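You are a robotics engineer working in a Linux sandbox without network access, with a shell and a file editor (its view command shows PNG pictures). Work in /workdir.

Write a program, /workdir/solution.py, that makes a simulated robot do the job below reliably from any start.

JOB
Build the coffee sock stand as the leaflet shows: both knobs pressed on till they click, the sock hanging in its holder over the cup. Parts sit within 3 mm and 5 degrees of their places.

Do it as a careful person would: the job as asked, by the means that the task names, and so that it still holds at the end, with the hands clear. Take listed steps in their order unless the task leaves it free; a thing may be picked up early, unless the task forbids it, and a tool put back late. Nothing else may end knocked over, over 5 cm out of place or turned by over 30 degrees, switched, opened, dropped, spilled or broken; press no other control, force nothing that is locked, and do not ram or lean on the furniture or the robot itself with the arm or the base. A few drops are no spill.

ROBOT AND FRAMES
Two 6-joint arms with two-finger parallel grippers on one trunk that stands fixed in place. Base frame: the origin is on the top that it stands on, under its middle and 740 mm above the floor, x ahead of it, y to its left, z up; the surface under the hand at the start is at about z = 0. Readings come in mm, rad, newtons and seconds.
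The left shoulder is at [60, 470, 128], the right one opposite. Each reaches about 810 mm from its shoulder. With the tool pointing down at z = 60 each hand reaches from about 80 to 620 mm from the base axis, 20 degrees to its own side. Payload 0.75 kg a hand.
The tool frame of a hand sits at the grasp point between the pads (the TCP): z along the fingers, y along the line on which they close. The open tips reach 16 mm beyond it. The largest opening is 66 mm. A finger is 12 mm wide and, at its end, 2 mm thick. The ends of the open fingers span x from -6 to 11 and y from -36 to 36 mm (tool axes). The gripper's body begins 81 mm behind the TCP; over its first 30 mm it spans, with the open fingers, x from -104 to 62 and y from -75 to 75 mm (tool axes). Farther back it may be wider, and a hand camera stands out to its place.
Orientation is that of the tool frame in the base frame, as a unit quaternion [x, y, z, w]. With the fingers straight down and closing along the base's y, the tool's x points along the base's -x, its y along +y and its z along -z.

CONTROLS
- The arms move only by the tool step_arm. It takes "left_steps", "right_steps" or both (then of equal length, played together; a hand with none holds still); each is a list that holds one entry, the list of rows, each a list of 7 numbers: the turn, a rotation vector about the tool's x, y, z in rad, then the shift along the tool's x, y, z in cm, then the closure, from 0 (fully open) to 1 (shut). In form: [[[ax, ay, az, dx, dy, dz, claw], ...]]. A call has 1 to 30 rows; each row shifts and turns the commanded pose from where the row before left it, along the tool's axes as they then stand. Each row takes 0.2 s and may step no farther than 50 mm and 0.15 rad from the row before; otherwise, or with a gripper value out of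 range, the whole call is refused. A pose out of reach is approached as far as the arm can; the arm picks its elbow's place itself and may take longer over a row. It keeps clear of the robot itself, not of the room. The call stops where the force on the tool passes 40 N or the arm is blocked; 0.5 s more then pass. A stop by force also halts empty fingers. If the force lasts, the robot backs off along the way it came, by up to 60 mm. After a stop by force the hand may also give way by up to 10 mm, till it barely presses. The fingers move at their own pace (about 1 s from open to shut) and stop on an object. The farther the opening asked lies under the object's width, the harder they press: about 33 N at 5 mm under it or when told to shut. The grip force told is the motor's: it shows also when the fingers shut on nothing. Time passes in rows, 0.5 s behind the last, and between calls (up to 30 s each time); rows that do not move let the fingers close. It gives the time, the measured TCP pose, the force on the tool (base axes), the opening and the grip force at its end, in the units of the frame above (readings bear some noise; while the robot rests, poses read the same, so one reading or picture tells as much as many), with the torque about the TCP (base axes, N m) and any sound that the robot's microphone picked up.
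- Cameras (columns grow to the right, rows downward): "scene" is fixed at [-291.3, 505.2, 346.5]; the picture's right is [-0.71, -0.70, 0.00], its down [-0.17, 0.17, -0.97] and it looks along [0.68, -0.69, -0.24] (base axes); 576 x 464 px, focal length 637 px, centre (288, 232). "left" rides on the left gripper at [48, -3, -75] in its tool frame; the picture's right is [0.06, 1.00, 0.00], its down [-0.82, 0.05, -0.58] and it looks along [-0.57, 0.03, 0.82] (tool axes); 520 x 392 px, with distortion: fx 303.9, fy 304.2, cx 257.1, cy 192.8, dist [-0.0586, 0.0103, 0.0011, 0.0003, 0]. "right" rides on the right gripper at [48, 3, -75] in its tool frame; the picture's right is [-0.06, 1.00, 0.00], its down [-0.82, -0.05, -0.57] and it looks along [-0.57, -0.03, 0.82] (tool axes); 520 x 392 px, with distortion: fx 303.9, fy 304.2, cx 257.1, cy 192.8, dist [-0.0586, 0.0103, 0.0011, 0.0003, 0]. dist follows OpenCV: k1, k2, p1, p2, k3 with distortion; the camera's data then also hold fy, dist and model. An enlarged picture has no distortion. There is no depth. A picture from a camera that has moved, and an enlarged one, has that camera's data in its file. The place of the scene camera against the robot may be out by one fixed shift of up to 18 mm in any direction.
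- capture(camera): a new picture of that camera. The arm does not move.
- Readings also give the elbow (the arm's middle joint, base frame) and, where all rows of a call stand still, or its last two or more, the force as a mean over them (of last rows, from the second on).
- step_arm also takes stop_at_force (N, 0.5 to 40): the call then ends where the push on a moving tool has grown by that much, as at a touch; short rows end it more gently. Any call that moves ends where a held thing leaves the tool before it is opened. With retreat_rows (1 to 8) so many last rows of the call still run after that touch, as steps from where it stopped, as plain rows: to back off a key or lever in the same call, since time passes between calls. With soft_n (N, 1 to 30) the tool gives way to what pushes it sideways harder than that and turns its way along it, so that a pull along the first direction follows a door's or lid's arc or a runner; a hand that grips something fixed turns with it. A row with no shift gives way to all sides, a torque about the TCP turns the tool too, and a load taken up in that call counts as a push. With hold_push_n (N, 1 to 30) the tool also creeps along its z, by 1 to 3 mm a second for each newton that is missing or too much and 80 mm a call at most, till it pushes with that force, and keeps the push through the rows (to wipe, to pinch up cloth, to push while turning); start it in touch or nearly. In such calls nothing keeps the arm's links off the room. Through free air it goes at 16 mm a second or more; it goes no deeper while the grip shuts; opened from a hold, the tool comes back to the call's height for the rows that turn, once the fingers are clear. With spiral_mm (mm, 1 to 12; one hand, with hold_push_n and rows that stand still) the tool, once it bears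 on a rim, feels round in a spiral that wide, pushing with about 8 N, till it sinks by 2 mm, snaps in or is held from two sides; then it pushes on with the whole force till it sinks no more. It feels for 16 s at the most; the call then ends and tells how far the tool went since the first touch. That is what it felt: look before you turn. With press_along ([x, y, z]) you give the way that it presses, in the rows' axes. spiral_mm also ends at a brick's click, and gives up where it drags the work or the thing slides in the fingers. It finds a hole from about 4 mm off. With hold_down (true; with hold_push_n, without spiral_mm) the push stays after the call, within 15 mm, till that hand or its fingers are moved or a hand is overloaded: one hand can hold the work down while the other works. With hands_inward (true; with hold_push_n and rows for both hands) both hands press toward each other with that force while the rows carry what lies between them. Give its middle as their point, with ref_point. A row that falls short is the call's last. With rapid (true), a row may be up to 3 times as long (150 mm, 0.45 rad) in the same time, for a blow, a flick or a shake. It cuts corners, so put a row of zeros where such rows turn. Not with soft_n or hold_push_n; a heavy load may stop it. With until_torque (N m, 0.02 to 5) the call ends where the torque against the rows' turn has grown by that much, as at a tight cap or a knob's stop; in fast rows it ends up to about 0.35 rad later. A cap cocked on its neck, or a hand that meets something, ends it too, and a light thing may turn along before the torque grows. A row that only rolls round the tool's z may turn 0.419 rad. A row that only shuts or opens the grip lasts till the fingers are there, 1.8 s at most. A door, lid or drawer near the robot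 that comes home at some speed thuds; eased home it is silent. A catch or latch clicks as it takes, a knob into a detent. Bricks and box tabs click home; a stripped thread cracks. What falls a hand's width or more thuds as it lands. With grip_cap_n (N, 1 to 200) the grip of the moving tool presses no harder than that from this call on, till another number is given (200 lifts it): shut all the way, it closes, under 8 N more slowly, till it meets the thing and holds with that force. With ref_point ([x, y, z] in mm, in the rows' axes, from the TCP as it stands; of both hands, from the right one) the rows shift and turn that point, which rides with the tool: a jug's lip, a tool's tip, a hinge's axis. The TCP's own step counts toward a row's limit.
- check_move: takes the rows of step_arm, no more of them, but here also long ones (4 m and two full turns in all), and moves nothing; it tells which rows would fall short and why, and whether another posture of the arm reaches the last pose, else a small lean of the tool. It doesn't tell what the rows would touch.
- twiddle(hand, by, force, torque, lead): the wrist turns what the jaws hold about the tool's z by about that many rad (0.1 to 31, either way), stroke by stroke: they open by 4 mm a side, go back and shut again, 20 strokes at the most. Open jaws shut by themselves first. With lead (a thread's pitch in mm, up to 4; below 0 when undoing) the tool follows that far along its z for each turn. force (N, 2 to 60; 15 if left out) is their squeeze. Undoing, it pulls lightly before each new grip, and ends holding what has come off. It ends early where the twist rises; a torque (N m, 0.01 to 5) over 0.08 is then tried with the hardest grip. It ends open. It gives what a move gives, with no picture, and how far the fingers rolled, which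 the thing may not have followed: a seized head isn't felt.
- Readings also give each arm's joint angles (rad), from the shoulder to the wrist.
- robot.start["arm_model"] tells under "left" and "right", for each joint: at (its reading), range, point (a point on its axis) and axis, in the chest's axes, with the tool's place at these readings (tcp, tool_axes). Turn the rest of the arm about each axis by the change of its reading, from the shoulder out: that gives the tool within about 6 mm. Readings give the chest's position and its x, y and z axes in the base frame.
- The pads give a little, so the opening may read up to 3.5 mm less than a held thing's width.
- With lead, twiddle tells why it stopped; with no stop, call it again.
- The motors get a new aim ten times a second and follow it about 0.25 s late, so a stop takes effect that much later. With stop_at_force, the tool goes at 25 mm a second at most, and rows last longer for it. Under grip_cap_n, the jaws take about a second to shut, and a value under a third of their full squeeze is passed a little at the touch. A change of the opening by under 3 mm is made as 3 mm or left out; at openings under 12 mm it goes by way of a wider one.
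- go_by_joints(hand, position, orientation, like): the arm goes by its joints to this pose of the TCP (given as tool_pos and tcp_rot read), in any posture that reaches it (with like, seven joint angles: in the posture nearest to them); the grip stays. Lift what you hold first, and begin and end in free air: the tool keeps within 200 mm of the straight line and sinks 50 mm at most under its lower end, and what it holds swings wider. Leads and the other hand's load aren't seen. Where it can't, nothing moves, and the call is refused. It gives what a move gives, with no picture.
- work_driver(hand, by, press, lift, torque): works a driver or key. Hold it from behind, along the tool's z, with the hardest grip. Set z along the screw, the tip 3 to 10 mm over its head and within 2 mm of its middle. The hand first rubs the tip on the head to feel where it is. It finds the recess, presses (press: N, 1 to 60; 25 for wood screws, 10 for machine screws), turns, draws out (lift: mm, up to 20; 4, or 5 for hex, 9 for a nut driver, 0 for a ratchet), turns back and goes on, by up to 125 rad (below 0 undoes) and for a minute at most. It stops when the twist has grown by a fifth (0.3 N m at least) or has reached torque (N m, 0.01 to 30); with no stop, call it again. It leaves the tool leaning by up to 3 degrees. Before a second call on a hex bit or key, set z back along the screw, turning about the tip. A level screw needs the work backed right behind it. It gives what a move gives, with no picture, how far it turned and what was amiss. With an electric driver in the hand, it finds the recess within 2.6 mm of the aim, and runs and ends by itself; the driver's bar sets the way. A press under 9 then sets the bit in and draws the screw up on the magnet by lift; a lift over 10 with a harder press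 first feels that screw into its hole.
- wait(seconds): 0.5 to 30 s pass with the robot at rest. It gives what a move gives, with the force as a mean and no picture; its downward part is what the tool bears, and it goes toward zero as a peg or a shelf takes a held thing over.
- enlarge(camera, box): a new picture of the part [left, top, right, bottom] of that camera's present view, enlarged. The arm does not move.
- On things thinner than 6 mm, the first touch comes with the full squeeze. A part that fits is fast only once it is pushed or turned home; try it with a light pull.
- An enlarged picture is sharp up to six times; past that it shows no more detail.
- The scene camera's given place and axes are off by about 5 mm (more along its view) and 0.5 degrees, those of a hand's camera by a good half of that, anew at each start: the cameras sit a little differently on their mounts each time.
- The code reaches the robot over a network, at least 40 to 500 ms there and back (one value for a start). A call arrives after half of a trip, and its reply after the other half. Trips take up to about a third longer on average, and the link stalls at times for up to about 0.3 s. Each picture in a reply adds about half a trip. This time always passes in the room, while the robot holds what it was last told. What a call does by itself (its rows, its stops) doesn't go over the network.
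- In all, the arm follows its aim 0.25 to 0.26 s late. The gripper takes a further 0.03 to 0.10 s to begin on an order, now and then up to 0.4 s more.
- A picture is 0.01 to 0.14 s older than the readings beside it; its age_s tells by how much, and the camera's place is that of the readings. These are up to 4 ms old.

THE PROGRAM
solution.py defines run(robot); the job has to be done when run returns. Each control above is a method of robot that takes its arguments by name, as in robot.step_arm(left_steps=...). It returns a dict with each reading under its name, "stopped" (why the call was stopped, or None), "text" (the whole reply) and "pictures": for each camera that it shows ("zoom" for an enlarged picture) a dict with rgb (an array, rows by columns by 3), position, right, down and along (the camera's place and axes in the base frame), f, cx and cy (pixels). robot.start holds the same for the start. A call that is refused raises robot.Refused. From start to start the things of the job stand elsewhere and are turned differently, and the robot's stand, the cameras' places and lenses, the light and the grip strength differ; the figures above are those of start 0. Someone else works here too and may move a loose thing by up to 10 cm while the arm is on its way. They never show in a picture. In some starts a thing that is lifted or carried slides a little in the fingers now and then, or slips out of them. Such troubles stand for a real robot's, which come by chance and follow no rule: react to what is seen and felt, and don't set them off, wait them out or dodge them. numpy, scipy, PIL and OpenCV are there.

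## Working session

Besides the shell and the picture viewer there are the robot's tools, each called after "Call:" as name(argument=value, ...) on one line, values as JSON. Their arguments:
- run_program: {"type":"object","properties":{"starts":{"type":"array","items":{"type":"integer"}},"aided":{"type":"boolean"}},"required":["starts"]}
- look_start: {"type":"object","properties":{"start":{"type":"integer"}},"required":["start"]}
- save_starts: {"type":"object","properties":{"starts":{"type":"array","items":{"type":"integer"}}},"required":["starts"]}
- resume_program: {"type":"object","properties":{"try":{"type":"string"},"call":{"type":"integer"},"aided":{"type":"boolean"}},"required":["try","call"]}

Start 0 reads:
time_s: 0.0
left_tool_pos: [348.5, 66.8, 252.2]
left_tcp_rot: [0.001, 1.0, 0.006, -0.004]
left_contact_force: [0.2, 0.9, -0.5]
left_wrist_torque: [0.01, -0.01, 0.03]
left_gripper_width: 65.9
left_gripper_force: 0.0
left_joint angles: [0.949, 0.607, 0.0, 0.583, 0.0, 1.967, 0.948]
left_elbow: [188.0, 290.9, 339.9]
right_tool_pos: [349.2, -230.1, 253.5]
right_tcp_rot: [0.0, 1.0, -0.005, -0.006]
right_contact_force: [-0.2, -0.8, -0.3]
right_wrist_torque: [0.04, 0.0, 0.0]
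right_gripper_width: 65.9
right_gripper_force: 0.1
right_joint angles: [0.691, 0.07, 0.0, 1.401, 0.002, 1.686, 0.691]
right_elbow: [122.0, -418.9, 423.0]
chest position: [-0.1, 0.0, 127.9]
chest axes: [[1.0, -0.0002, 0.0], [0.0002, 1.0, 0.0], [0.0, 0.0, 1.0]]
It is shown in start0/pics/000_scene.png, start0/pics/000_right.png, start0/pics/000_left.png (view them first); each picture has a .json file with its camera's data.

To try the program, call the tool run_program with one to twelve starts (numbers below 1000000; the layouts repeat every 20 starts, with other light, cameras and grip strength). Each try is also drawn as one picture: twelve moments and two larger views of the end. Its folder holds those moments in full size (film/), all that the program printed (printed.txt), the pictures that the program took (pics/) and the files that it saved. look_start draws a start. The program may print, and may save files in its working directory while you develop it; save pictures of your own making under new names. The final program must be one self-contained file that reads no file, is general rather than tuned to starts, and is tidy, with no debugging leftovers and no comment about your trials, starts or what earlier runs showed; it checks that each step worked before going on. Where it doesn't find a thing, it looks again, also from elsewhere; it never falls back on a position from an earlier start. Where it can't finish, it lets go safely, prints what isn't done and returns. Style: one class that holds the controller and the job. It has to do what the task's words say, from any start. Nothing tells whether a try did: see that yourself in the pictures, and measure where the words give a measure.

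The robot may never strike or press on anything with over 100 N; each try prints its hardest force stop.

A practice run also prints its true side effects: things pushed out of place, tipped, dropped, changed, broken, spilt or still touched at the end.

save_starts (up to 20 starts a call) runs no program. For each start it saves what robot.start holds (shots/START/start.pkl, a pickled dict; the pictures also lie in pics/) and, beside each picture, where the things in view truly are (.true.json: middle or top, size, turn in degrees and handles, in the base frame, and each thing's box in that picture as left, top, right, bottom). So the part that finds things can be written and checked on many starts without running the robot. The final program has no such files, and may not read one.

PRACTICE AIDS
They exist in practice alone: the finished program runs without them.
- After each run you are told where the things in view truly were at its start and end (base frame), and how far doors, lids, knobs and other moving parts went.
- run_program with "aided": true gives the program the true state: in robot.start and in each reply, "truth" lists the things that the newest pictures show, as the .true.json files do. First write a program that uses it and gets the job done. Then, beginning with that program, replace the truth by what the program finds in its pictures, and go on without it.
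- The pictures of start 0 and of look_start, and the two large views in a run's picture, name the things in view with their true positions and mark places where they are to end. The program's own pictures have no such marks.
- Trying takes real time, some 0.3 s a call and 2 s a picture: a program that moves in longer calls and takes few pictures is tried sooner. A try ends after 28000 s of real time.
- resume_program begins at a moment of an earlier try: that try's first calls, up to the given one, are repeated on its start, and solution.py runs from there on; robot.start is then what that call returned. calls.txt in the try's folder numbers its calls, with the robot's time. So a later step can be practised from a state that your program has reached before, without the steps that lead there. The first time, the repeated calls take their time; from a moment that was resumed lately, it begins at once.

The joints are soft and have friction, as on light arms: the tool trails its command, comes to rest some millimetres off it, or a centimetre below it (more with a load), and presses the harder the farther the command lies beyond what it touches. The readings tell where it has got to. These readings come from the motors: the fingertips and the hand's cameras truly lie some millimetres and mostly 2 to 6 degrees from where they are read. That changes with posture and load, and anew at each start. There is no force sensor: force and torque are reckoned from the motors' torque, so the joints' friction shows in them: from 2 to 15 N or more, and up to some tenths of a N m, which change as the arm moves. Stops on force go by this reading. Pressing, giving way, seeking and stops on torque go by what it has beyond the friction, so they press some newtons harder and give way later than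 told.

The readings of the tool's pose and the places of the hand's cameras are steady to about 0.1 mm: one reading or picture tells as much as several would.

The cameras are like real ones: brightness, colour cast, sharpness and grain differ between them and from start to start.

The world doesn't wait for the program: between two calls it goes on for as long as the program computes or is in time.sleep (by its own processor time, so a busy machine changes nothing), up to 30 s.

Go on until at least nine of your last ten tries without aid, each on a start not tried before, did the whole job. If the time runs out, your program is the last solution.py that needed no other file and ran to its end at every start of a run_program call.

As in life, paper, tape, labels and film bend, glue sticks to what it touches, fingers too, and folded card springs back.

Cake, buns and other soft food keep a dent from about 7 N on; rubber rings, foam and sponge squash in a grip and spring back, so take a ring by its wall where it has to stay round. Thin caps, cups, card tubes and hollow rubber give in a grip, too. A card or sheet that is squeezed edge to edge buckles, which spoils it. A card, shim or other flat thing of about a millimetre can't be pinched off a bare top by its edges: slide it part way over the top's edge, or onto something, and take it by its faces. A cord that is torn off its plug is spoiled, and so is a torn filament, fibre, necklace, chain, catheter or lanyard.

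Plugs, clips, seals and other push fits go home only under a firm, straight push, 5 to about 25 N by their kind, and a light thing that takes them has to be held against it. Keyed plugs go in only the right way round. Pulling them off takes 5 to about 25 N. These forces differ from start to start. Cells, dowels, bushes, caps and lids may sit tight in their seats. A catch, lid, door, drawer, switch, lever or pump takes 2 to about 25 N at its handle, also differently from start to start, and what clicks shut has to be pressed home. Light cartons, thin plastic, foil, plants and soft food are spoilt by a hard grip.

```bash
cd /workdir; ls -laR . | head -50; cat start0/pics/*.json; nproc; free -g; python3 -c "import cv2, scipy, numpy; print(cv2.__version__, scipy.__version__, numpy.__version__)"
```

```text
.:
total 16
drwxr-xr-x  4 agent agent 4096 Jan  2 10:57 .
drwxr-xr-x 22 root  root  4096 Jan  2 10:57 ..
drwxr-xr-x  2 agent agent 4096 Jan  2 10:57 pics
drwxr-xr-x  3 agent agent 4096 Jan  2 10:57 start0

./pics:
total 8
drwxr-xr-x 2 agent agent 4096 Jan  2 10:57 .
drwxr-xr-x 4 agent agent 4096 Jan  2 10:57 ..

./start0:
total 12
drwxr-xr-x 3 agent agent 4096 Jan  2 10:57 .
drwxr-xr-x 4 agent agent 4096 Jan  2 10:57 ..
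drwxr-xr-x 2 agent agent 4096 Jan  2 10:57 pics

./start0/pics:
total 932
drwxr-xr-x 2 agent agent   4096 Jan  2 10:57 .
drwxr-xr-x 3 agent agent   4096 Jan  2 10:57 ..
-rw-r--r-- 1 agent agent    272 Jan  1  1970 000_left.json
-rw-r--r-- 1 agent agent 266212 Jan  1  1970 000_left.png
-rw-r--r-- 1 agent agent    276 Jan  1  1970 000_right.json
-rw-r--r-- 1 agent agent 237817 Jan  1  1970 000_right.png
-rw-r--r-- 1 agent agent    197 Jan  1  1970 000_scene.json
-rw-r--r-- 1 agent agent 422078 Jan  1  1970 000_scene.png
{"position": [301.9, 61.9, 327.3], "right": [-0.0587, 0.9982, 0.0131], "down": [0.8215, 0.0409, 0.5687], "along": [0.5672, 0.0442, -0.8224], "f": 303.9, "cx": 257.1, "cy": 192.8, "fy": 304.2, "dist": [-0.0586, 0.0103, 0.0011, 0.0003, 0], "model": "radial", "age_s": 0.051}{"position": [303.2, -227.1, 328.8], "right": [0.0586, 0.9982, -0.0089], "down": [0.8243, -0.0434, 0.5646], "along": [0.5632, -0.0405, -0.8253], "f": 303.9, "cx": 257.1, "cy": 192.8, "fy": 304.2, "dist": [-0.0586, 0.0103, 0.0011, 0.0003, 0], "model": "radial", "age_s": 0.028}{"position": [-291.3, 505.2, 346.5], "right": [-0.7132, -0.7009, 0.0], "down": [-0.1716, 0.1746, -0.9696], "along": [0.6796, -0.6915, -0.2448], "f": 637.4, "cx": 288.0, "cy": 232.0, "age_s": 0.037}2
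               total        used        free      shared  buff/cache   available
Mem:               3           0           3           0           0           3
Swap:              0           0           0
4.12.0 1.16.1 2.3.5
```

View /workdir/start0/pics/000_scene.png

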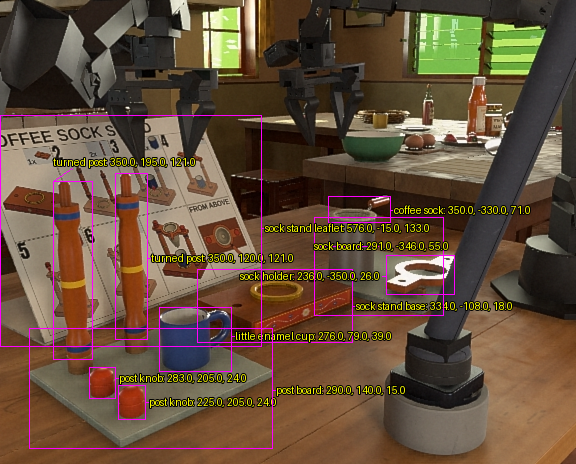

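View /workdir/start0/pics/000_right.png

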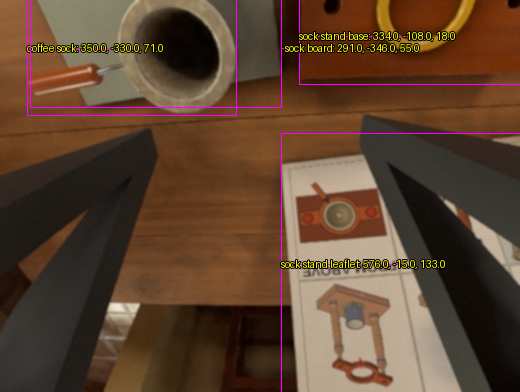

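View /workdir/start0/pics/000_left.png

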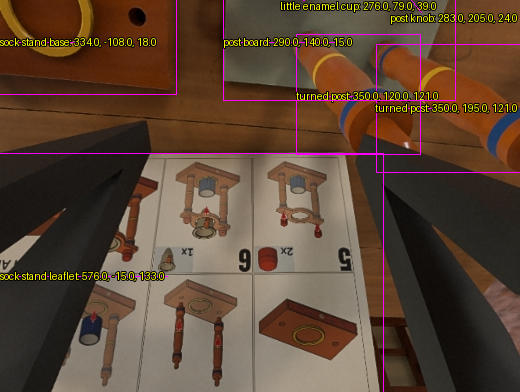

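Call:
save_starts(starts=[0,1,2,3,4,5,6,7,8,9,10,11,12,13,14,15,16,17,18,19])

```text
shots/0: start.pkl, pics/000_scene.true.json, pics/000_right.true.json, pics/000_left.true.json
shots/1: start.pkl, pics/000_scene.true.json, pics/000_right.true.json, pics/000_left.true.json
shots/2: start.pkl, pics/000_scene.true.json, pics/000_right.true.json, pics/000_left.true.json
shots/3: start.pkl, pics/000_scene.true.json, pics/000_right.true.json, pics/000_left.true.json
shots/4: start.pkl, pics/000_scene.true.json, pics/000_right.true.json, pics/000_left.true.json
shots/5: start.pkl, pics/000_scene.true.json, pics/000_right.true.json, pics/000_left.true.json
shots/6: start.pkl, pics/000_scene.true.json, pics/000_right.true.json, pics/000_left.true.json
shots/7: start.pkl, pics/000_scene.true.json, pics/000_right.true.json, pics/000_left.true.json
shots/8: start.pkl, pics/000_scene.true.json, pics/000_right.true.json, pics/000_left.true.json
shots/9: start.pkl, pics/000_scene.true.json, pics/000_right.true.json, pics/000_left.true.json
shots/10: start.pkl, pics/000_scene.true.json, pics/000_right.true.json, pics/000_left.true.json
shots/11: start.pkl, pics/000_scene.true.json, pics/000_right.true.json, pics/000_left.true.json
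shots/12: start.pkl, pics/000_scene.true.json, pics/000_right.true.json, pics/000_left.true.json
shots/13: start.pkl, pics/000_scene.true.json, pics/000_right.true.json, pics/000_left.true.json
shots/14: start.pkl, pics/000_scene.true.json, pics/000_right.true.json, pics/000_left.true.json
shots/15: start.pkl, pics/000_scene.true.json, pics/000_right.true.json, pics/000_left.true.json
shots/16: start.pkl, pics/000_scene.true.json, pics/000_right.true.json, pics/000_left.true.json
shots/17: start.pkl, pics/000_scene.true.json, pics/000_right.true.json, pics/000_left.true.json
shots/18: start.pkl, pics/000_scene.true.json, pics/000_right.true.json, pics/000_left.true.json
shots/19: start.pkl, pics/000_scene.true.json, pics/000_right.true.json, pics/000_left.true.json
```

Call:
look_start(start=1)

```text
time_s: 0.0
left_tool_pos: [316.1, 160.6, 253.9]
left_tcp_rot: [0.001, 1.0, 0.005, -0.004]
left_contact_force: [-0.2, 0.8, -1.0]
left_wrist_torque: [-0.06, -0.04, 0.02]
left_gripper_width: 65.9
left_gripper_force: 0.1
left_joint angles: [0.88, 0.161, 0.0, 1.281, 0.0, 1.714, 0.878]
left_elbow: [128.1, 388.1, 415.2]
right_tool_pos: [345.2, -80.6, 252.5]
right_tcp_rot: [0.0, 1.0, -0.005, -0.004]
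right_contact_force: [0.7, -0.6, -0.4]
right_wrist_torque: [-0.04, -0.02, 0.01]
right_gripper_width: 65.9
right_gripper_force: 0.1
right_joint angles: [0.937, 0.517, 0.0, 0.738, 0.002, 1.901, 0.937]
right_elbow: [177.8, -309.2, 358.9]
chest position: [-0.1, -0.0, 127.8]
chest axes: [[1.0, 0.0, 0.0], [0.0, 1.0, 0.0], [0.0, 0.0, 1.0]]
pictures: runs/002_start1/pics/000_scene.png, runs/002_start1/pics/000_right.png, runs/002_start1/pics/000_left.png
```

```bash
cd /workdir; ls shots/0 shots/0/pics; cat shots/0/pics/000_scene.true.json; echo; python3 -c "
import pickle
d=pickle.load(open('shots/0/start.pkl','rb'))
for k,v in d.items():
    if k=='pictures':
        for c,p in v.items(): print(c,{a:(b if a!='rgb' else b.shape) for a,b in p.items()})
    else: print(k,':',v)
"
```

```text
shots/0:
pics
start.pkl

shots/0/pics:
000_left.json
000_left.png
000_left.true.json
000_right.json
000_right.png
000_right.true.json
000_scene.json
000_scene.png
000_scene.true.json
{"time_s": 0.0, "things": [{"name": "sock stand base", "centre": [334.0, -108.0, 18.0], "size": [200.0, 120.0, 36.0], "yaw": -91.0, "tilt": 0, "foot_top_z": [0.0, 36.0], "box": [197, 269, 352, 342]}, {"name": "turned post", "centre": [350.0, 195.0, 121.0], "size": [27.0, 27.0, 218.0], "yaw": -90.0, "tilt": 0, "foot_top_z": [12.0, 230.0], "box": [53, 181, 92, 359]}, {"name": "turned post", "centre": [350.0, 120.0, 121.0], "size": [27.0, 27.0, 218.0], "yaw": -90.0, "tilt": 0, "foot_top_z": [12.0, 230.0], "box": [115, 173, 147, 339]}, {"name": "sock holder", "centre": [236.0, -350.0, 26.0], "size": [188.0, 96.0, 12.0], "yaw": -86.0, "tilt": 0, "foot_top_z": [20.0, 32.0], "box": [386, 255, 454, 294]}, {"name": "coffee sock", "centre": [350.0, -330.0, 71.0], "size": [143.0, 76.0, 116.0], "yaw": -86.0, "tilt": 0, "foot_top_z":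 [13.0, 129.0], "box": [328, 196, 390, 222]}, {"name": "little enamel cup", "centre": [276.0, 79.0, 39.0], "size": [95.0, 58.0, 58.0], "yaw": -95.0, "tilt": 0, "foot_top_z": [10.0, 68.0], "handles": [[272.0, 39.0, 43.0]], "box": [159, 307, 231, 371]}, {"name": "post knob", "centre": [225.0, 205.0, 24.0], "size": [26.0, 26.0, 27.0], "yaw": -90.0, "tilt": 0, "foot_top_z": [10.0, 37.0], "box": [118, 385, 145, 419]}, {"name": "post knob", "centre": [283.0, 205.0, 24.0], "size": [26.0, 26.0, 27.0], "yaw": -90.0, "tilt": 0, "foot_top_z": [10.0, 37.0], "box": [89, 367, 115, 398]}, {"name": "post board", "centre": [290.0, 140.0, 15.0], "size": [200.0, 200.0, 30.0], "yaw": -90.0, "tilt": 0, "foot_top_z": [0.0, 30.0], "box": [29, 328, 272, 448]}, {"name": "sock board", "centre": [291.0, -346.0, 55.0], "size": [220.0, 220.0, 110.0], "yaw": -86.0, "tilt": 0, "foot_top_z": [0.0, 110.0], "box": [314, 217, 443, 315]}, {"name": "sock stand leaflet", "centre": [576.0, -15.0, 133.0], "size": [420.0, 193.0, 265.0], "yaw": -85.0, "tilt": 0, "foot_top_z": [0.0, 265.0], "box": [0, 115, 261, 346]}]}
stopped : None
text : time_s: 0.0
left_tool_pos: [348.5, 66.8, 252.2]
left_tcp_rot: [0.001, 1.0, 0.006, -0.004]
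left_contact_force: [0.2, 0.9, -0.5]
left_wrist_torque: [0.01, -0.01, 0.03]
left_gripper_width: 65.9
left_gripper_force: 0.0
left_joint angles: [0.949, 0.607, 0.0, 0.583, 0.0, 1.967, 0.948]
left_elbow: [188.0, 290.9, 339.9]
right_tool_pos: [349.2, -230.1, 253.5]
right_tcp_rot: [0.0, 1.0, -0.005, -0.006]
right_contact_force: [-0.2, -0.8, -0.3]
right_wrist_torque: [0.04, 0.0, 0.0]
right_gripper_width: 65.9
right_gripper_force: 0.1
right_joint angles: [0.691, 0.07, 0.0, 1.401, 0.002, 1.686, 0.691]
right_elbow: [122.0, -418.9, 423.0]
chest position: [-0.1, 0.0, 127.9]
chest axes: [[1.0, -0.0002, 0.0], [0.0002, 1.0, 0.0], [0.0, 0.0, 1.0]]
time_s : 0.0
left_tool_pos : [348.5, 66.8, 252.2]
left_tcp_rot : [0.001, 1.0, 0.006, -0.004]
left_contact_force : [0.2, 0.9, -0.5]
left_wrist_torque : [0.01, -0.01, 0.03]
left_gripper_width : 65.9
left_gripper_force : 0.0
left_joint angles : [0.949, 0.607, 0.0, 0.583, 0.0, 1.967, 0.948]
left_elbow : [188.0, 290.9, 339.9]
right_tool_pos : [349.2, -230.1, 253.5]
right_tcp_rot : [0.0, 1.0, -0.005, -0.006]
right_contact_force : [-0.2, -0.8, -0.3]
right_wrist_torque : [0.04, 0.0, 0.0]
right_gripper_width : 65.9
right_gripper_force : 0.1
right_joint angles : [0.691, 0.07, 0.0, 1.401, 0.002, 1.686, 0.691]
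right_elbow : [122.0, -418.9, 423.0]
chest position : [-0.1, 0.0, 127.9]
chest axes : [[1.0, -0.0002, 0.0], [0.0002, 1.0, 0.0], [0.0, 0.0, 1.0]]
scene {'position': array([-291.3,  505.2,  346.5]), 'right': array([-0.7132, -0.7009,  0.    ]), 'down': array([-0.1716,  0.1746, -0.9696]), 'along': array([ 0.6796, -0.6915, -0.2448]), 'f': 637.4, 'cx': 288.0, 'cy': 232.0, 'age_s': 0.037, 'rgb': (464, 576, 3)}
right {'position': array([ 303.2, -227.1,  328.8]), 'right': array([ 0.0586,  0.9982, -0.0089]), 'down': array([ 0.8243, -0.0434,  0.5646]), 'along': array([ 0.5632, -0.0405, -0.8253]), 'f': 303.9, 'cx': 257.1, 'cy': 192.8, 'fy': 304.2, 'dist': array([-0.0586,  0.0103,  0.0011,  0.0003,  0.    ]), 'model': 'radial', 'age_s': 0.028, 'rgb': (392, 520, 3)}
left {'position': array([301.9,  61.9, 327.3]), 'right': array([-0.0587,  0.9982,  0.0131]), 'down': array([0.8215, 0.0409, 0.5687]), 'along': array([ 0.5672,  0.0442, -0.8224]), 'f': 303.9, 'cx': 257.1, 'cy': 192.8, 'fy': 304.2, 'dist': array([-0.0586,  0.0103,  0.0011,  0.0003,  0.    ]), 'model': 'radial', 'age_s': 0.051, 'rgb': (392, 520, 3)}
arm_model : {'left': {'at': [0.94946, 0.60807, 0.00017, 0.58224, 0.0, 1.96681, 0.94719], 'range': [[-3.05433, 3.05433], [-1.81514, 1.22173], [0.0, 0.0], [0.03491, 3.10669], [-3.05433, 3.05433], [-1.8326, 2.19911], [-3.05433, 3.05433]], 'point': [[60.0, 470.0, -48.0], [60.0, 470.0, 0.0], [60.0, 470.0, 0.0], [188.2, 290.9, 212.3], [296.3, 139.9, 286.6], [350.3, 64.4, 323.7], [349.4, 65.7, 219.0]], 'axis': [[0.0, 0.0, -1.0], [0.8131, 0.5821, 0.0], [0.0, 0.0, 0.0], [0.8131, 0.5821, 0.0], [-0.5404, 0.755, -0.3715], [0.8132, 0.582, -0.0001], [0.009, -0.0125, 0.9999]], 'slides': [False, False, False, False, False, False, False], 'tcp': [348.6, 66.9, 124.0], 'tool_axes': [[-1.0, 0.0015, 0.0083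], [0.0016, 0.9999, 0.0125], [-0.0082, 0.0125, -0.9999]]}, 'right': {'at': [0.69167, 0.06981, 0.0, 1.40098, 0.00227, 1.68634, 0.69028], 'range': [[-3.05433, 3.05433], [-1.81514, 1.22173], [0.0, 0.0], [0.03491, 3.10669], [-3.05433, 3.05433], [-1.8326, 2.19911], [-3.05433, 3.05433]], 'point': [[60.0, -470.0, -48.0], [60.0, -470.0, 0.0], [60.0, -470.0, 0.0], [121.9, -418.8, 295.2], [275.1, -291.8, 315.1], [351.8, -228.4, 325.1], [350.4, -229.2, 220.4]], 'axis': [[0.0, 0.0, 1.0], [-0.6378, 0.7702, 0.0], [0.0, 0.0, 0.0], [-0.6378, 0.7702, 0.0], [0.7663, 0.6346, 0.0999], [-0.638, 0.77, 0.0022], [-0.0133, -0.0082, -0.9999]], 'slides': [False, False, False, False, False, False, False], 'tcp': [349.2, -230.0, 125.4], 'tool_axes': [[-0.9999, -0.0007, 0.0125], [-0.0009, 1.0, -0.0082], [-0.0125, -0.0082, -0.9999]]}}
```

View /workdir/runs/002_start1/pics/000_scene.png

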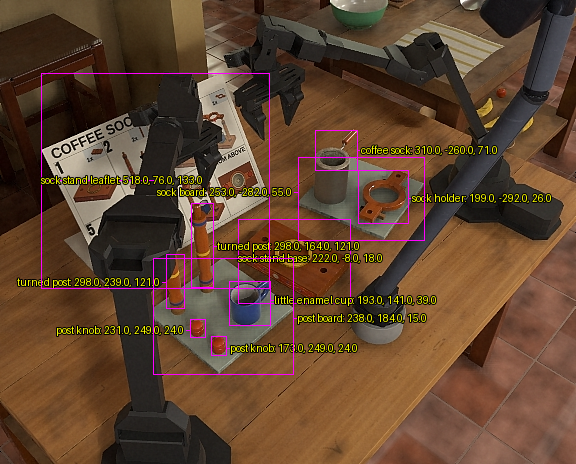

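```bash
cd /workdir; mkdir -p work; cat > work/mont.py <<'E'
import pickle, json, numpy as np, cv2
for cam in ['scene','left','right']:
  for part in range(2):
    ims=[]
    for s in range(part*10,part*10+10):
        d=pickle.load(open(f'shots/{s}/start.pkl','rb'))
        im=d[cam]['rgb'][:,:,::-1].copy() if cam in d else d['pictures'][cam]['rgb'][:,:,::-1].copy()
        im=cv2.resize(im,(576,464)) if cam=='scene' else cv2.resize(im,(520,392))
        cv2.putText(im,str(s),(5,25),0,0.9,(0,255,255),2)
        ims.append(im)
    ims+= [np.zeros_like(ims[0])]*2
    cv2.imwrite(f'work/m_{cam}{part}.png',np.vstack([np.hstack(ims[i*3:i*3+3]) for i in range(4)]))
for s in range(20):
    d=pickle.load(open(f'shots/{s}/start.pkl','rb'))
    th={}
    for cam in ['scene','left','right']:
        for t in json.load(open(f'shots/{s}/pics/000_{cam}.true.json'))['things']:
            th[(t['name'],tuple(t['centre']))]=t
    sc=d['scene'] if 'scene' in d else d['pictures']['scene']
    print(s,'L',d['left_tool_pos'],'R',d['right_tool_pos'],'cam',sc['position'],sc['f'],sc['rgb'].shape, 'chest',d['chest position'], d['arm_model']['left']['point'][1], (d['left'] if 'left' in d else d['pictures']['left'])['f'])
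    for k,t in sorted(th.items()):
        print('    ',t['name'],t['centre'],t['size'],t['yaw'],t['foot_top_z'],t.get('handles',''))
E
python3 work/mont.py
```

```text
0 L [348.5, 66.8, 252.2] R [349.2, -230.1, 253.5] cam [-291.3  505.2  346.5] 637.4 (464, 576, 3) chest [-0.1, 0.0, 127.9] [60.0, 470.0, 0.0] 303.9
     coffee sock [350.0, -330.0, 71.0] [143.0, 76.0, 116.0] -86.0 [13.0, 129.0] 
     little enamel cup [276.0, 79.0, 39.0] [95.0, 58.0, 58.0] -95.0 [10.0, 68.0] [[272.0, 39.0, 43.0]]
     post board [290.0, 140.0, 15.0] [200.0, 200.0, 30.0] -90.0 [0.0, 30.0] 
     post knob [225.0, 205.0, 24.0] [26.0, 26.0, 27.0] -90.0 [10.0, 37.0] 
     post knob [283.0, 205.0, 24.0] [26.0, 26.0, 27.0] -90.0 [10.0, 37.0] 
     sock board [291.0, -346.0, 55.0] [220.0, 220.0, 110.0] -86.0 [0.0, 110.0] 
     sock holder [236.0, -350.0, 26.0] [188.0, 96.0, 12.0] -86.0 [20.0, 32.0] 
     sock stand base [334.0, -108.0, 18.0] [200.0, 120.0, 36.0] -91.0 [0.0, 36.0] 
     sock stand leaflet [576.0, -15.0, 133.0] [420.0, 193.0, 265.0] -85.0 [0.0, 265.0] 
     turned post [350.0, 120.0, 121.0] [27.0, 27.0, 218.0] -90.0 [12.0, 230.0] 
     turned post [350.0, 195.0, 121.0] [27.0, 27.0, 218.0] -90.0 [12.0, 230.0] 
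1 L [316.1, 160.6, 253.9] R [345.2, -80.6, 252.5] cam [-379.3  688.6  963.5] 637.4 (464, 576, 3) chest [-0.1, -0.0, 127.8] [60.0, 470.0, 0.0] 303.9
     coffee sock [310.0, -260.0, 71.0] [143.0, 76.0, 116.0] -79.0 [13.0, 129.0] 
     little enamel cup [193.0, 141.0, 39.0] [95.0, 58.0, 58.0] -90.0 [10.0, 68.0] [[193.0, 100.0, 43.0]]
     post board [238.0, 184.0, 15.0] [200.0, 200.0, 30.0] -90.0 [0.0, 30.0] 
     post knob [173.0, 249.0, 24.0] [26.0, 26.0, 27.0] -90.0 [10.0, 37.0] 
     post knob [231.0, 249.0, 24.0] [26.0, 26.0, 27.0] -90.0 [10.0, 37.0] 
     sock board [253.0, -282.0, 55.0] [220.0, 220.0, 110.0] -79.0 [0.0, 110.0] 
     sock holder [199.0, -292.0, 26.0] [188.0, 96.0, 12.0] -79.0 [20.0, 32.0] 
     sock stand base [222.0, -8.0, 18.0] [200.0, 120.0, 36.0] -174.0 [0.0, 36.0] 
     sock stand leaflet [518.0, 76.0, 133.0] [420.0, 193.0, 265.0] -95.0 [0.0, 265.0] 
     turned post [298.0, 164.0, 121.0] [27.0, 27.0, 218.0] -90.0 [12.0, 230.0] 
     turned post [298.0, 239.0, 121.0] [27.0, 27.0, 218.0] -90.0 [12.0, 230.0] 
2 L [311.5, 169.2, 252.8] R [348.0, -66.5, 251.7] cam [-428.8 1043.1 1202.2] 637.4 (464, 576, 3) chest [-0.1, 0.1, 128.1] [60.0, 470.0, 0.0] 303.9
     coffee sock [417.0, -221.0, 71.0] [143.0, 76.0, 116.0] -85.0 [13.0, 129.0] 
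     little enamel cup [315.0, 222.0, 39.0] [95.0, 58.0, 58.0] 103.0 [10.0, 68.0] [[306.0, 261.0, 43.0]]
     post board [340.0, 240.0, 15.0] [200.0, 200.0, 30.0] -90.0 [0.0, 30.0] 
     post knob [275.0, 305.0, 24.0] [26.0, 26.0, 27.0] -90.0 [10.0, 37.0] 
     post knob [333.0, 305.0, 24.0] [26.0, 26.0, 27.0] -90.0 [10.0, 37.0] 
     sock board [359.0, -238.0, 55.0] [220.0, 220.0, 110.0] -85.0 [0.0, 110.0] 
     sock holder [304.0, -242.0, 26.0] [188.0, 96.0, 12.0] -85.0 [20.0, 32.0] 
     sock stand base [320.0, -5.0, 18.0] [200.0, 120.0, 36.0] -10.0 [0.0, 36.0] 
     sock stand leaflet [674.0, 102.0, 133.0] [420.0, 193.0, 265.0] -97.0 [0.0, 265.0] 
     turned post [400.0, 220.0, 121.0] [27.0, 27.0, 218.0] -90.0 [12.0, 230.0] 
     turned post [400.0, 295.0, 121.0] [27.0, 27.0, 218.0] -90.0 [12.0, 230.0] 
3 L [333.1, 121.7, 252.3] R [315.5, -160.9, 279.2] cam [ -47.9 -151.6 1328.5] 637.4 (464, 576, 3) chest [-0.0, -0.0, 128.2] [60.0, 470.0, 0.0] 303.9
     coffee sock [410.0, -289.0, 71.0] [143.0, 76.0, 116.0] -90.0 [13.0, 129.0] 
     little enamel cup [278.0, 119.0, 39.0] [95.0, 58.0, 58.0] -124.0 [10.0, 68.0] [[255.0, 86.0, 43.0]]
     post board [341.0, 186.0, 15.0] [200.0, 200.0, 30.0] -95.0 [0.0, 30.0] 
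     post knob [281.0, 256.0, 24.0] [26.0, 26.0, 27.0] -95.0 [10.0, 37.0] 
     post knob [312.0, 211.0, 24.0] [26.0, 26.0, 27.0] -159.0 [10.0, 37.0] 
     sock board [350.0, -300.0, 55.0] [220.0, 220.0, 110.0] -90.0 [0.0, 110.0] 
     sock holder [295.0, -300.0, 26.0] [188.0, 96.0, 12.0] -90.0 [20.0, 32.0] 
     sock stand base [370.0, -61.0, 18.0] [200.0, 120.0, 36.0] 157.0 [0.0, 36.0] 
     sock stand leaflet [642.0, 42.0, 133.0] [420.0, 193.0, 265.0] -84.0 [0.0, 265.0] 
     turned post [399.0, 162.0, 121.0] [27.0, 27.0, 218.0] -95.0 [12.0, 230.0] 
     turned post [405.0, 237.0, 121.0] [27.0, 27.0, 218.0] -95.0 [12.0, 230.0] 
4 L [332.0, 125.2, 253.1] R [336.8, -110.4, 253.3] cam [  15.8 -295.  1010.9] 583.0 (464, 576, 3) chest [0.2, 0.0, 127.9] [60.0, 470.0, 0.0] 303.9
     coffee sock [355.0, -285.0, 71.0] [143.0, 76.0, 116.0] -85.0 [13.0, 129.0] 
     little enamel cup [273.0, 126.0, 39.0] [95.0, 58.0, 58.0] -54.0 [10.0, 68.0] [[296.0, 93.0, 43.0]]
     post board [290.0, 190.0, 15.0] [200.0, 200.0, 30.0] -90.0 [0.0, 30.0] 
     post knob [225.0, 255.0, 24.0] [26.0, 26.0, 27.0] -90.0 [10.0, 37.0] 
     post knob [283.0, 225.0, 24.0] [26.0, 26.0, 27.0] 134.0 [10.0, 37.0] 
     sock board [297.0, -301.0, 55.0] [220.0, 220.0, 110.0] -85.0 [0.0, 110.0] 
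     sock holder [242.0, -306.0, 26.0] [188.0, 96.0, 12.0] -85.0 [20.0, 32.0] 
     sock stand base [270.0, -47.0, 18.0] [200.0, 120.0, 36.0] -89.0 [0.0, 36.0] 
     sock stand leaflet [596.0, -35.0, 133.0] [420.0, 193.0, 265.0] -97.0 [0.0, 265.0] 
     turned post [350.0, 170.0, 121.0] [27.0, 27.0, 218.0] -90.0 [12.0, 230.0] 
     turned post [350.0, 245.0, 121.0] [27.0, 27.0, 218.0] -90.0 [12.0, 230.0] 
5 L [321.3, 150.2, 283.7] R [320.7, -150.0, 253.9] cam [  38.1 -245.1 1007.7] 545.6 (464, 576, 3) chest [0.1, 0.1, 127.9] [60.0, 470.0, 0.0] 303.9
     coffee sock [412.0, -289.0, 71.0] [143.0, 76.0, 116.0] -89.0 [13.0, 129.0] 
     little enamel cup [295.0, 146.0, 39.0] [95.0, 58.0, 58.0] -90.0 [10.0, 68.0] [[295.0, 106.0, 43.0]]
     post board [340.0, 190.0, 15.0] [200.0, 200.0, 30.0] -90.0 [0.0, 30.0] 
     post knob [275.0, 255.0, 24.0] [26.0, 26.0, 27.0] -90.0 [10.0, 37.0] 
     post knob [328.0, 241.0, 24.0] [26.0, 26.0, 27.0] 39.0 [10.0, 37.0] 
     sock board [352.0, -301.0, 55.0] [220.0, 220.0, 110.0] -89.0 [0.0, 110.0] 
     sock holder [297.0, -302.0, 26.0] [188.0, 96.0, 12.0] -89.0 [20.0, 32.0] 
     sock stand base [339.0, -23.0, 18.0] [200.0, 120.0, 36.0] -171.0 [0.0, 36.0] 
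     sock stand leaflet [636.0, -96.0, 133.0] [420.0, 193.0, 265.0] -95.0 [0.0, 265.0] 
     turned post [400.0, 170.0, 121.0] [27.0, 27.0, 218.0] -90.0 [12.0, 230.0] 
     turned post [400.0, 245.0, 121.0] [27.0, 27.0, 218.0] -90.0 [12.0, 230.0] 
6 L [310.7, 170.9, 253.3] R [337.6, -108.2, 252.4] cam [ -15.9 -185.8 1330.1] 637.4 (464, 576, 3) chest [0.0, 0.0, 128.0] [60.0, 470.0, 0.0] 303.9
     board [300.0, 420.0, -103.0] [130.0, 260.0, 10.0] -90.0 [-108.0, -98.0] 
     brown mailer [300.0, -50.0, -106.0] [196.0, 123.0, 3.0] -90.0 [-108.0, -105.0] 
     coffee sock [370.0, -286.0, 71.0] [143.0, 76.0, 116.0] -87.0 [13.0, 129.0] 
     little enamel cup [253.0, 139.0, 39.0] [95.0, 58.0, 58.0] -90.0 [10.0, 68.0] [[253.0, 99.0, 43.0]]
     post board [298.0, 183.0, 15.0] [200.0, 200.0, 30.0] -90.0 [0.0, 30.0] 
     post knob [232.0, 230.0, 24.0] [26.0, 26.0, 27.0] 113.0 [10.0, 37.0] 
     post knob [313.0, 189.0, 24.0] [26.0, 26.0, 27.0] -106.0 [10.0, 37.0] 
     sock board [310.0, -301.0, 55.0] [220.0, 220.0, 110.0] -87.0 [0.0, 110.0] 
     sock holder [255.0, -304.0, 26.0] [188.0, 96.0, 12.0] -87.0 [20.0, 32.0] 
     sock stand base [277.0, -52.0, 18.0] [200.0, 120.0, 36.0] -38.0 [0.0, 36.0] 
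     sock stand leaflet [630.0, -16.0, 133.0] [420.0, 193.0, 265.0] -78.0 [0.0, 265.0] 
     turned post [358.0, 163.0, 121.0] [27.0, 27.0, 218.0] -90.0 [12.0, 230.0] 
     turned post [358.0, 238.0, 121.0] [27.0, 27.0, 218.0] -90.0 [12.0, 230.0] 
7 L [332.3, 123.4, 252.8] R [314.9, -163.5, 253.6] cam [-112.1  325.2  782.4] 557.2 (464, 576, 3) chest [-0.0, -0.1, 128.2] [60.0, 470.0, 0.0] 303.9
     coffee sock [410.0, -289.0, 71.0] [143.0, 76.0, 116.0] -90.0 [13.0, 129.0] 
     little enamel cup [272.0, 138.0, 39.0] [95.0, 58.0, 58.0] -108.0 [10.0, 68.0] [[260.0, 100.0, 43.0]]
     post board [340.0, 190.0, 15.0] [200.0, 200.0, 30.0] -90.0 [0.0, 30.0] 
     post knob [275.0, 255.0, 24.0] [26.0, 26.0, 27.0] -90.0 [10.0, 37.0] 
     post knob [357.0, 203.0, 24.0] [26.0, 26.0, 27.0] -75.0 [10.0, 37.0] 
     sock board [350.0, -300.0, 55.0] [220.0, 220.0, 110.0] -90.0 [0.0, 110.0] 
     sock holder [295.0, -300.0, 26.0] [188.0, 96.0, 12.0] -90.0 [20.0, 32.0] 
     sock stand base [351.0, -73.0, 18.0] [200.0, 120.0, 36.0] 21.0 [0.0, 36.0] 
     sock stand leaflet [648.0, -99.0, 133.0] [420.0, 193.0, 265.0] -74.0 [0.0, 265.0] 
     turned post [400.0, 170.0, 121.0] [27.0, 27.0, 218.0] -90.0 [12.0, 230.0] 
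     turned post [400.0, 245.0, 121.0] [27.0, 27.0, 218.0] -90.0 [12.0, 230.0] 
8 L [329.5, 130.7, 252.7] R [325.0, -141.3, 252.9] cam [ -53.  -378.2 1326.7] 637.4 (464, 576, 3) chest [-0.1, -0.1, 127.8] [60.0, 470.0, 0.0] 303.9
     coffee sock [359.0, -278.0, 71.0] [143.0, 76.0, 116.0] -90.0 [13.0, 129.0] 
     little enamel cup [262.0, 168.0, 39.0] [95.0, 58.0, 58.0] 105.0 [10.0, 68.0] [[252.0, 207.0, 43.0]]
     post board [290.0, 190.0, 15.0] [200.0, 200.0, 30.0] -90.0 [0.0, 30.0] 
     post knob [225.0, 255.0, 24.0] [26.0, 26.0, 27.0] -90.0 [10.0, 37.0] 
     post knob [283.0, 255.0, 24.0] [26.0, 26.0, 27.0] -90.0 [10.0, 37.0] 
     sock board [299.0, -289.0, 55.0] [220.0, 220.0, 110.0] -90.0 [0.0, 110.0] 
     sock holder [244.0, -289.0, 26.0] [188.0, 96.0, 12.0] -90.0 [20.0, 32.0] 
     sock stand base [278.0, -46.0, 18.0] [200.0, 120.0, 36.0] 58.0 [0.0, 36.0] 
     sock stand leaflet [630.0, -11.0, 133.0] [420.0, 193.0, 265.0] -91.0 [0.0, 265.0] 
     turned post [350.0, 170.0, 121.0] [27.0, 27.0, 218.0] -90.0 [12.0, 230.0] 
     turned post [350.0, 245.0, 121.0] [27.0, 27.0, 218.0] -90.0 [12.0, 230.0] 
9 L [321.0, 150.0, 253.3] R [268.3, -110.6, 297.3] cam [  35.5 -217.1  959.1] 613.9 (464, 576, 3) chest [0.0, -0.0, 128.1] [60.0, 470.0, 0.0] 303.9
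     coffee sock [417.0, -281.0, 71.0] [143.0, 76.0, 116.0] -80.0 [13.0, 129.0] 
     little enamel cup [295.0, 146.0, 39.0] [95.0, 58.0, 58.0] -90.0 [10.0, 68.0] [[295.0, 106.0, 43.0]]
     post board [340.0, 190.0, 15.0] [200.0, 200.0, 30.0] -90.0 [0.0, 30.0] 
     post knob [305.0, 250.0, 24.0] [26.0, 26.0, 27.0] 105.0 [10.0, 37.0] 
     post knob [354.0, 144.0, 24.0] [26.0, 26.0, 27.0] -4.0 [10.0, 37.0] 
     sock board [360.0, -303.0, 55.0] [220.0, 220.0, 110.0] -80.0 [0.0, 110.0] 
     sock holder [306.0, -313.0, 26.0] [188.0, 96.0, 12.0] -80.0 [20.0, 32.0] 
     sock stand base [315.0, -45.0, 18.0] [200.0, 120.0, 36.0] 137.0 [0.0, 36.0] 
     sock stand leaflet [645.0, -43.0, 133.0] [420.0, 193.0, 265.0] -81.0 [0.0, 265.0] 
     turned post [400.0, 170.0, 121.0] [27.0, 27.0, 218.0] -90.0 [12.0, 230.0] 
     turned post [400.0, 245.0, 121.0] [27.0, 27.0, 218.0] -90.0 [12.0, 230.0] 
10 L [306.0, 178.0, 253.7] R [333.7, -119.7, 252.5] cam [ -78.5  -56.5 1362.8] 637.4 (464, 576, 3) chest [-0.0, -0.1, 127.9] [60.0, 470.0, 0.0] 303.9
     brown mailer [300.0, 0.0, -106.0] [196.0, 123.0, 3.0] -90.0 [-108.0, -105.0] 
     coffee sock [351.0, -297.0, 68.0] [143.0, 76.0, 116.0] 78.0 [8.0, 127.0] 
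     little enamel cup [245.0, 196.0, 39.0] [95.0, 58.0, 58.0] -90.0 [10.0, 68.0] [[245.0, 156.0, 43.0]]
     post board [290.0, 240.0, 15.0] [200.0, 200.0, 30.0] -90.0 [0.0, 30.0] 
     post knob [235.0, 277.0, 24.0] [26.0, 26.0, 27.0] -77.0 [10.0, 37.0] 
     post knob [283.0, 305.0, 24.0] [26.0, 26.0, 27.0] -90.0 [10.0, 37.0] 
     sock board [276.0, -286.0, 55.0] [220.0, 220.0, 110.0] -87.0 [0.0, 110.0] 
     sock holder [221.0, -289.0, 26.0] [188.0, 96.0, 12.0] -87.0 [20.0, 32.0] 
     sock stand base [273.0, -11.0, 18.0] [200.0, 120.0, 36.0] -29.0 [0.0, 36.0] 
     sock stand leaflet [607.0, 101.0, 133.0] [420.0, 193.0, 265.0] -91.0 [0.0, 265.0] 
     turned post [350.0, 220.0, 121.0] [27.0, 27.0, 218.0] -90.0 [12.0, 230.0] 
     turned post [350.0, 295.0, 121.0] [27.0, 27.0, 218.0] -90.0 [12.0, 230.0] 
11 L [338.8, 105.2, 252.2] R [308.3, -174.8, 253.6] cam [-201.4 -162.6 1347.3] 637.4 (464, 576, 3) chest [0.1, 0.0, 128.0] [60.0, 470.0, 0.0] 303.9Traceback (most recent call last):
  File "/workdir/work/mont.py", line 22, in <module>
    print('    ',t['name'],t['centre'],t['size'],t['yaw'],t['foot_top_z'],t.get('handles',''))
                                       ~^^^^^^^^
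KeyError: 'size'
```

```bash
cd /workdir; cat > work/list.py <<'E'
import pickle, json, numpy as np, cv2
for s in range(11,20):
    d=pickle.load(open(f'shots/{s}/start.pkl','rb'))
    th={}
    for cam in ['scene','left','right']:
        for t in json.load(open(f'shots/{s}/pics/000_{cam}.true.json'))['things']:
            th[(t['name'],tuple(t.get('centre',[0])))]=t
    sc=d['scene'] if 'scene' in d else d['pictures']['scene']
    print(s,'L',d['left_tool_pos'],'R',d['right_tool_pos'],'cam',sc['position'],sc['f'])
    for k,t in sorted(th.items()):
        if 'size' not in t: print('    ',t); continue
        print('    ',t['name'],t['centre'],t['yaw'],t['tilt'],t['foot_top_z'])
print(d.keys())
E
python3 work/list.py
```

```text
11 L [338.8, 105.2, 252.2] R [308.3, -174.8, 253.6] cam [-201.4 -162.6 1347.3] 637.4
     {'name': 'brown mailer right outer wall', 'centre': [300.0, -234.0, -106.0], 'moves': 'turns', 'axis': [-1.0, 0.0, 0.0], 'pivot': [300.0, -198.0, -106.0], 'now': 0.0, 'shut_open': [90.0, 0.0], 'box': [183, -7, 237, -2]}
     coffee sock [345.0, -341.0, 71.0] -90.0 0 [13.0, 129.0]
     little enamel cup [277.0, 63.0, 39.0] -88.0 0 [10.0, 68.0]
     post board [294.0, 126.0, 15.0] -89.0 0 [0.0, 30.0]
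     post knob [227.0, 190.0, 24.0] -89.0 0 [10.0, 37.0]
     post knob [306.0, 163.0, 24.0] 32.0 0 [10.0, 37.0]
     sock board [285.0, -352.0, 55.0] -90.0 0 [0.0, 110.0]
     sock holder [230.0, -351.0, 26.0] -90.0 0 [20.0, 32.0]
     sock stand base [269.0, -121.0, 18.0] 12.0 0 [0.0, 36.0]
     sock stand leaflet [582.0, -131.0, 133.0] -110.0 0 [0.0, 265.0]
     turned post [352.0, 182.0, 121.0] -89.0 0 [12.0, 230.0]
     turned post [354.0, 107.0, 121.0] -89.0 0 [12.0, 230.0]
12 L [322.4, 147.3, 253.9] R [311.4, -168.4, 253.5] cam [ -55.2 -261.3 1353.5] 637.4
     coffee sock [423.0, -285.0, 71.0] -77.0 0 [13.0, 129.0]
     little enamel cup [295.0, 146.0, 39.0] -90.0 0 [10.0, 68.0]
     post board [340.0, 190.0, 15.0] -90.0 0 [0.0, 30.0]
     post knob [284.0, 231.0, 24.0] 83.0 0 [10.0, 37.0]
     post knob [373.0, 121.0, 24.0] -58.0 0 [10.0, 37.0]
     sock board [367.0, -310.0, 55.0] -77.0 0 [0.0, 110.0]
     sock holder [314.0, -322.0, 26.0] -77.0 0 [20.0, 32.0]
     sock stand base [310.0, -87.0, 18.0] -180.0 0 [0.0, 36.0]
     sock stand leaflet [647.0, -89.0, 133.0] -96.0 0 [0.0, 265.0]
     turned post [400.0, 170.0, 121.0] -90.0 0 [12.0, 230.0]
     turned post [400.0, 245.0, 121.0] -90.0 0 [12.0, 230.0]
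13 L [322.1, 372.2, 322.1] R [300.0, -470.0, 325.7] cam [-219.6 -460.1  894.4] 583.2
     coffee sock [295.0, -186.0, 71.0] -80.0 0 [13.0, 129.0]
     little enamel cup [186.0, 235.0, 39.0] -91.0 0 [10.0, 68.0]
     post board [232.0, 278.0, 15.0] -91.0 0 [0.0, 30.0]
     post knob [217.0, 312.0, 24.0] 74.0 0 [10.0, 37.0]
     post knob [246.0, 264.0, 24.0] -16.0 0 [10.0, 37.0]
     sock board [238.0, -209.0, 55.0] -80.0 0 [0.0, 110.0]
     sock holder [184.0, -218.0, 26.0] -80.0 0 [20.0, 32.0]
     sock stand base [290.0, 69.0, 18.0] 162.0 0 [0.0, 36.0]
     sock stand leaflet [554.0, 174.0, 133.0] -94.0 0 [0.0, 265.0]
     turned post [291.0, 257.0, 121.0] -91.0 0 [12.0, 230.0]
     turned post [292.0, 332.0, 121.0] -91.0 0 [12.0, 230.0]
14 L [348.1, 66.5, 252.3] R [300.9, -186.6, 253.8] cam [  52.2 -353.3  963.6] 555.9
     coffee sock [368.0, -334.0, 71.0] -91.0 0 [13.0, 129.0]
     little enamel cup [274.0, 113.0, 39.0] -125.0 0 [10.0, 68.0]
     post board [291.0, 131.0, 15.0] -94.0 0 [0.0, 30.0]
     post knob [230.0, 200.0, 24.0] -94.0 0 [10.0, 37.0]
     post knob [288.0, 196.0, 24.0] -94.0 0 [10.0, 37.0]
     sock board [307.0, -344.0, 55.0] -91.0 0 [0.0, 110.0]
     sock holder [252.0, -343.0, 26.0] -91.0 0 [20.0, 32.0]
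     sock stand base [337.0, -99.0, 18.0] 142.0 0 [0.0, 36.0]
     sock stand leaflet [635.0, 0.0, 133.0] -79.0 0 [0.0, 265.0]
     turned post [350.0, 107.0, 121.0] -94.0 0 [12.0, 230.0]
     turned post [354.0, 182.0, 121.0] -94.0 0 [12.0, 230.0]
15 L [285.3, 210.8, 285.5] R [345.2, -79.7, 252.3] cam [ -22.2 -813.6 1053.4] 637.4
     brown mailer [350.0, 0.0, -106.0] -90.0 0 [-108.0, -105.0]
     {'name': 'brown mailer right outer wall', 'centre': [350.0, -134.0, -106.0], 'moves': 'turns', 'axis': [-1.0, 0.0, 0.0], 'pivot': [350.0, -98.0, -106.0], 'now': 0.0, 'shut_open': [90.0, 0.0], 'box': [204, 12, 257, 18]}
     coffee sock [424.0, -228.0, 71.0] -70.0 0 [13.0, 129.0]
     little enamel cup [291.0, 223.0, 39.0] -74.0 0 [10.0, 68.0]
     post board [340.0, 240.0, 15.0] -90.0 0 [0.0, 30.0]
     post knob [275.0, 305.0, 24.0] -90.0 0 [10.0, 37.0]
     post knob [333.0, 305.0, 24.0] -90.0 0 [10.0, 37.0]
     sock board [372.0, -260.0, 55.0] -70.0 0 [0.0, 110.0]
     sock holder [320.0, -279.0, 26.0] -70.0 0 [20.0, 32.0]
     sock stand base [312.0, 39.0, 18.0] 173.0 0 [0.0, 36.0]
     sock stand leaflet [681.0, -15.0, 133.0] -82.0 0 [0.0, 265.0]
     turned post [400.0, 220.0, 121.0] -90.0 0 [12.0, 230.0]
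     turned post [400.0, 295.0, 121.0] -90.0 0 [12.0, 230.0]
16 L [315.9, 161.7, 253.7] R [320.7, -152.1, 285.3] cam [ 104.6 -352.8  973.1] 490.7
     coffee sock [410.0, -288.0, 71.0] -90.0 0 [13.0, 129.0]
     little enamel cup [295.0, 146.0, 39.0] -90.0 0 [10.0, 68.0]
     post board [340.0, 190.0, 15.0] -90.0 0 [0.0, 30.0]
     post knob [275.0, 255.0, 24.0] -90.0 0 [10.0, 37.0]
     post knob [355.0, 177.0, 24.0] 121.0 0 [10.0, 37.0]
     sock board [350.0, -300.0, 55.0] -90.0 0 [0.0, 110.0]
     sock holder [295.0, -300.0, 26.0] -90.0 0 [20.0, 32.0]
     sock stand base [290.0, -53.0, 18.0] 51.0 0 [0.0, 36.0]
     sock stand leaflet [630.0, 13.0, 133.0] -90.0 0 [0.0, 265.0]
     turned post [400.0, 170.0, 121.0] -90.0 0 [12.0, 230.0]
     turned post [400.0, 245.0, 121.0] -90.0 0 [12.0, 230.0]
17 L [325.1, 142.2, 253.2] R [339.2, -104.0, 253.0] cam [-411.6 1005.1 1205.2] 637.4
     coffee sock [402.0, -289.0, 71.0] -95.0 0 [13.0, 129.0]
     little enamel cup [300.0, 143.0, 39.0] 76.0 0 [10.0, 68.0]
     post board [342.0, 184.0, 15.0] -98.0 0 [0.0, 30.0]
     post knob [286.0, 257.0, 24.0] -98.0 0 [10.0, 37.0]
     post knob [343.0, 249.0, 24.0] -98.0 0 [10.0, 37.0]
     sock board [341.0, -295.0, 55.0] -95.0 0 [0.0, 110.0]
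     sock holder [286.0, -290.0, 26.0] -95.0 0 [20.0, 32.0]
     sock stand base [355.0, -28.0, 18.0] -167.0 0 [0.0, 36.0]
     sock stand leaflet [674.0, -76.0, 133.0] -99.0 0 [0.0, 265.0]
     turned post [398.0, 156.0, 121.0] -98.0 0 [12.0, 230.0]
     turned post [408.0, 230.0, 121.0] -98.0 0 [12.0, 230.0]
18 L [357.3, 309.2, 254.8] R [289.6, -22.9, 252.6] cam [-135.2 -193.6 1348.7] 637.4
     coffee sock [314.0, -236.0, 71.0] -83.0 0 [13.0, 129.0]
     little enamel cup [195.0, 196.0, 39.0] -90.0 0 [10.0, 68.0]
     post board [240.0, 240.0, 15.0] -90.0 0 [0.0, 30.0]
     post knob [202.0, 297.0, 24.0] 35.0 0 [10.0, 37.0]
     post knob [255.0, 203.0, 24.0] 47.0 0 [10.0, 37.0]
     sock board [256.0, -255.0, 55.0] -83.0 0 [0.0, 110.0]
     sock holder [201.0, -262.0, 26.0] -83.0 0 [20.0, 32.0]
     sock stand base [219.0, 1.0, 18.0] -99.0 0 [0.0, 36.0]
     sock stand leaflet [551.0, 88.0, 133.0] -94.0 0 [0.0, 265.0]
     turned post [300.0, 220.0, 121.0] -90.0 0 [12.0, 230.0]
     turned post [300.0, 295.0, 121.0] -90.0 0 [12.0, 230.0]
19 L [307.2, 177.0, 253.5] R [340.3, -99.3, 252.9] cam [-159.  -298.  1292.7] 637.4
     coffee sock [349.0, -230.0, 71.0] -69.0 0 [13.0, 129.0]
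     little enamel cup [286.0, 182.0, 39.0] -109.0 0 [10.0, 68.0]
     post board [297.0, 229.0, 15.0] -90.0 0 [0.0, 30.0]
     post knob [232.0, 295.0, 24.0] -90.0 0 [10.0, 37.0]
     post knob [290.0, 295.0, 24.0] -90.0 0 [10.0, 37.0]
     sock board [297.0, -262.0, 55.0] -69.0 0 [0.0, 110.0]
     sock holder [246.0, -282.0, 26.0] -69.0 0 [20.0, 32.0]
     sock stand base [308.0, -14.0, 18.0] 4.0 0 [0.0, 36.0]
     sock stand leaflet [584.0, 51.0, 133.0] -85.0 0 [0.0, 265.0]
     turned post [357.0, 209.0, 121.0] -90.0 0 [12.0, 230.0]
     turned post [357.0, 284.0, 121.0] -90.0 0 [12.0, 230.0]
dict_keys(['stopped', 'text', 'time_s', 'left_tool_pos', 'left_tcp_rot', 'left_contact_force', 'left_wrist_torque', 'left_gripper_width', 'left_gripper_force', 'left_joint angles', 'left_elbow', 'right_tool_pos', 'right_tcp_rot', 'right_contact_force', 'right_wrist_torque', 'right_gripper_width', 'right_gripper_force', 'right_joint angles', 'right_elbow', 'chest position', 'chest axes', 'pictures', 'arm_model'])
```

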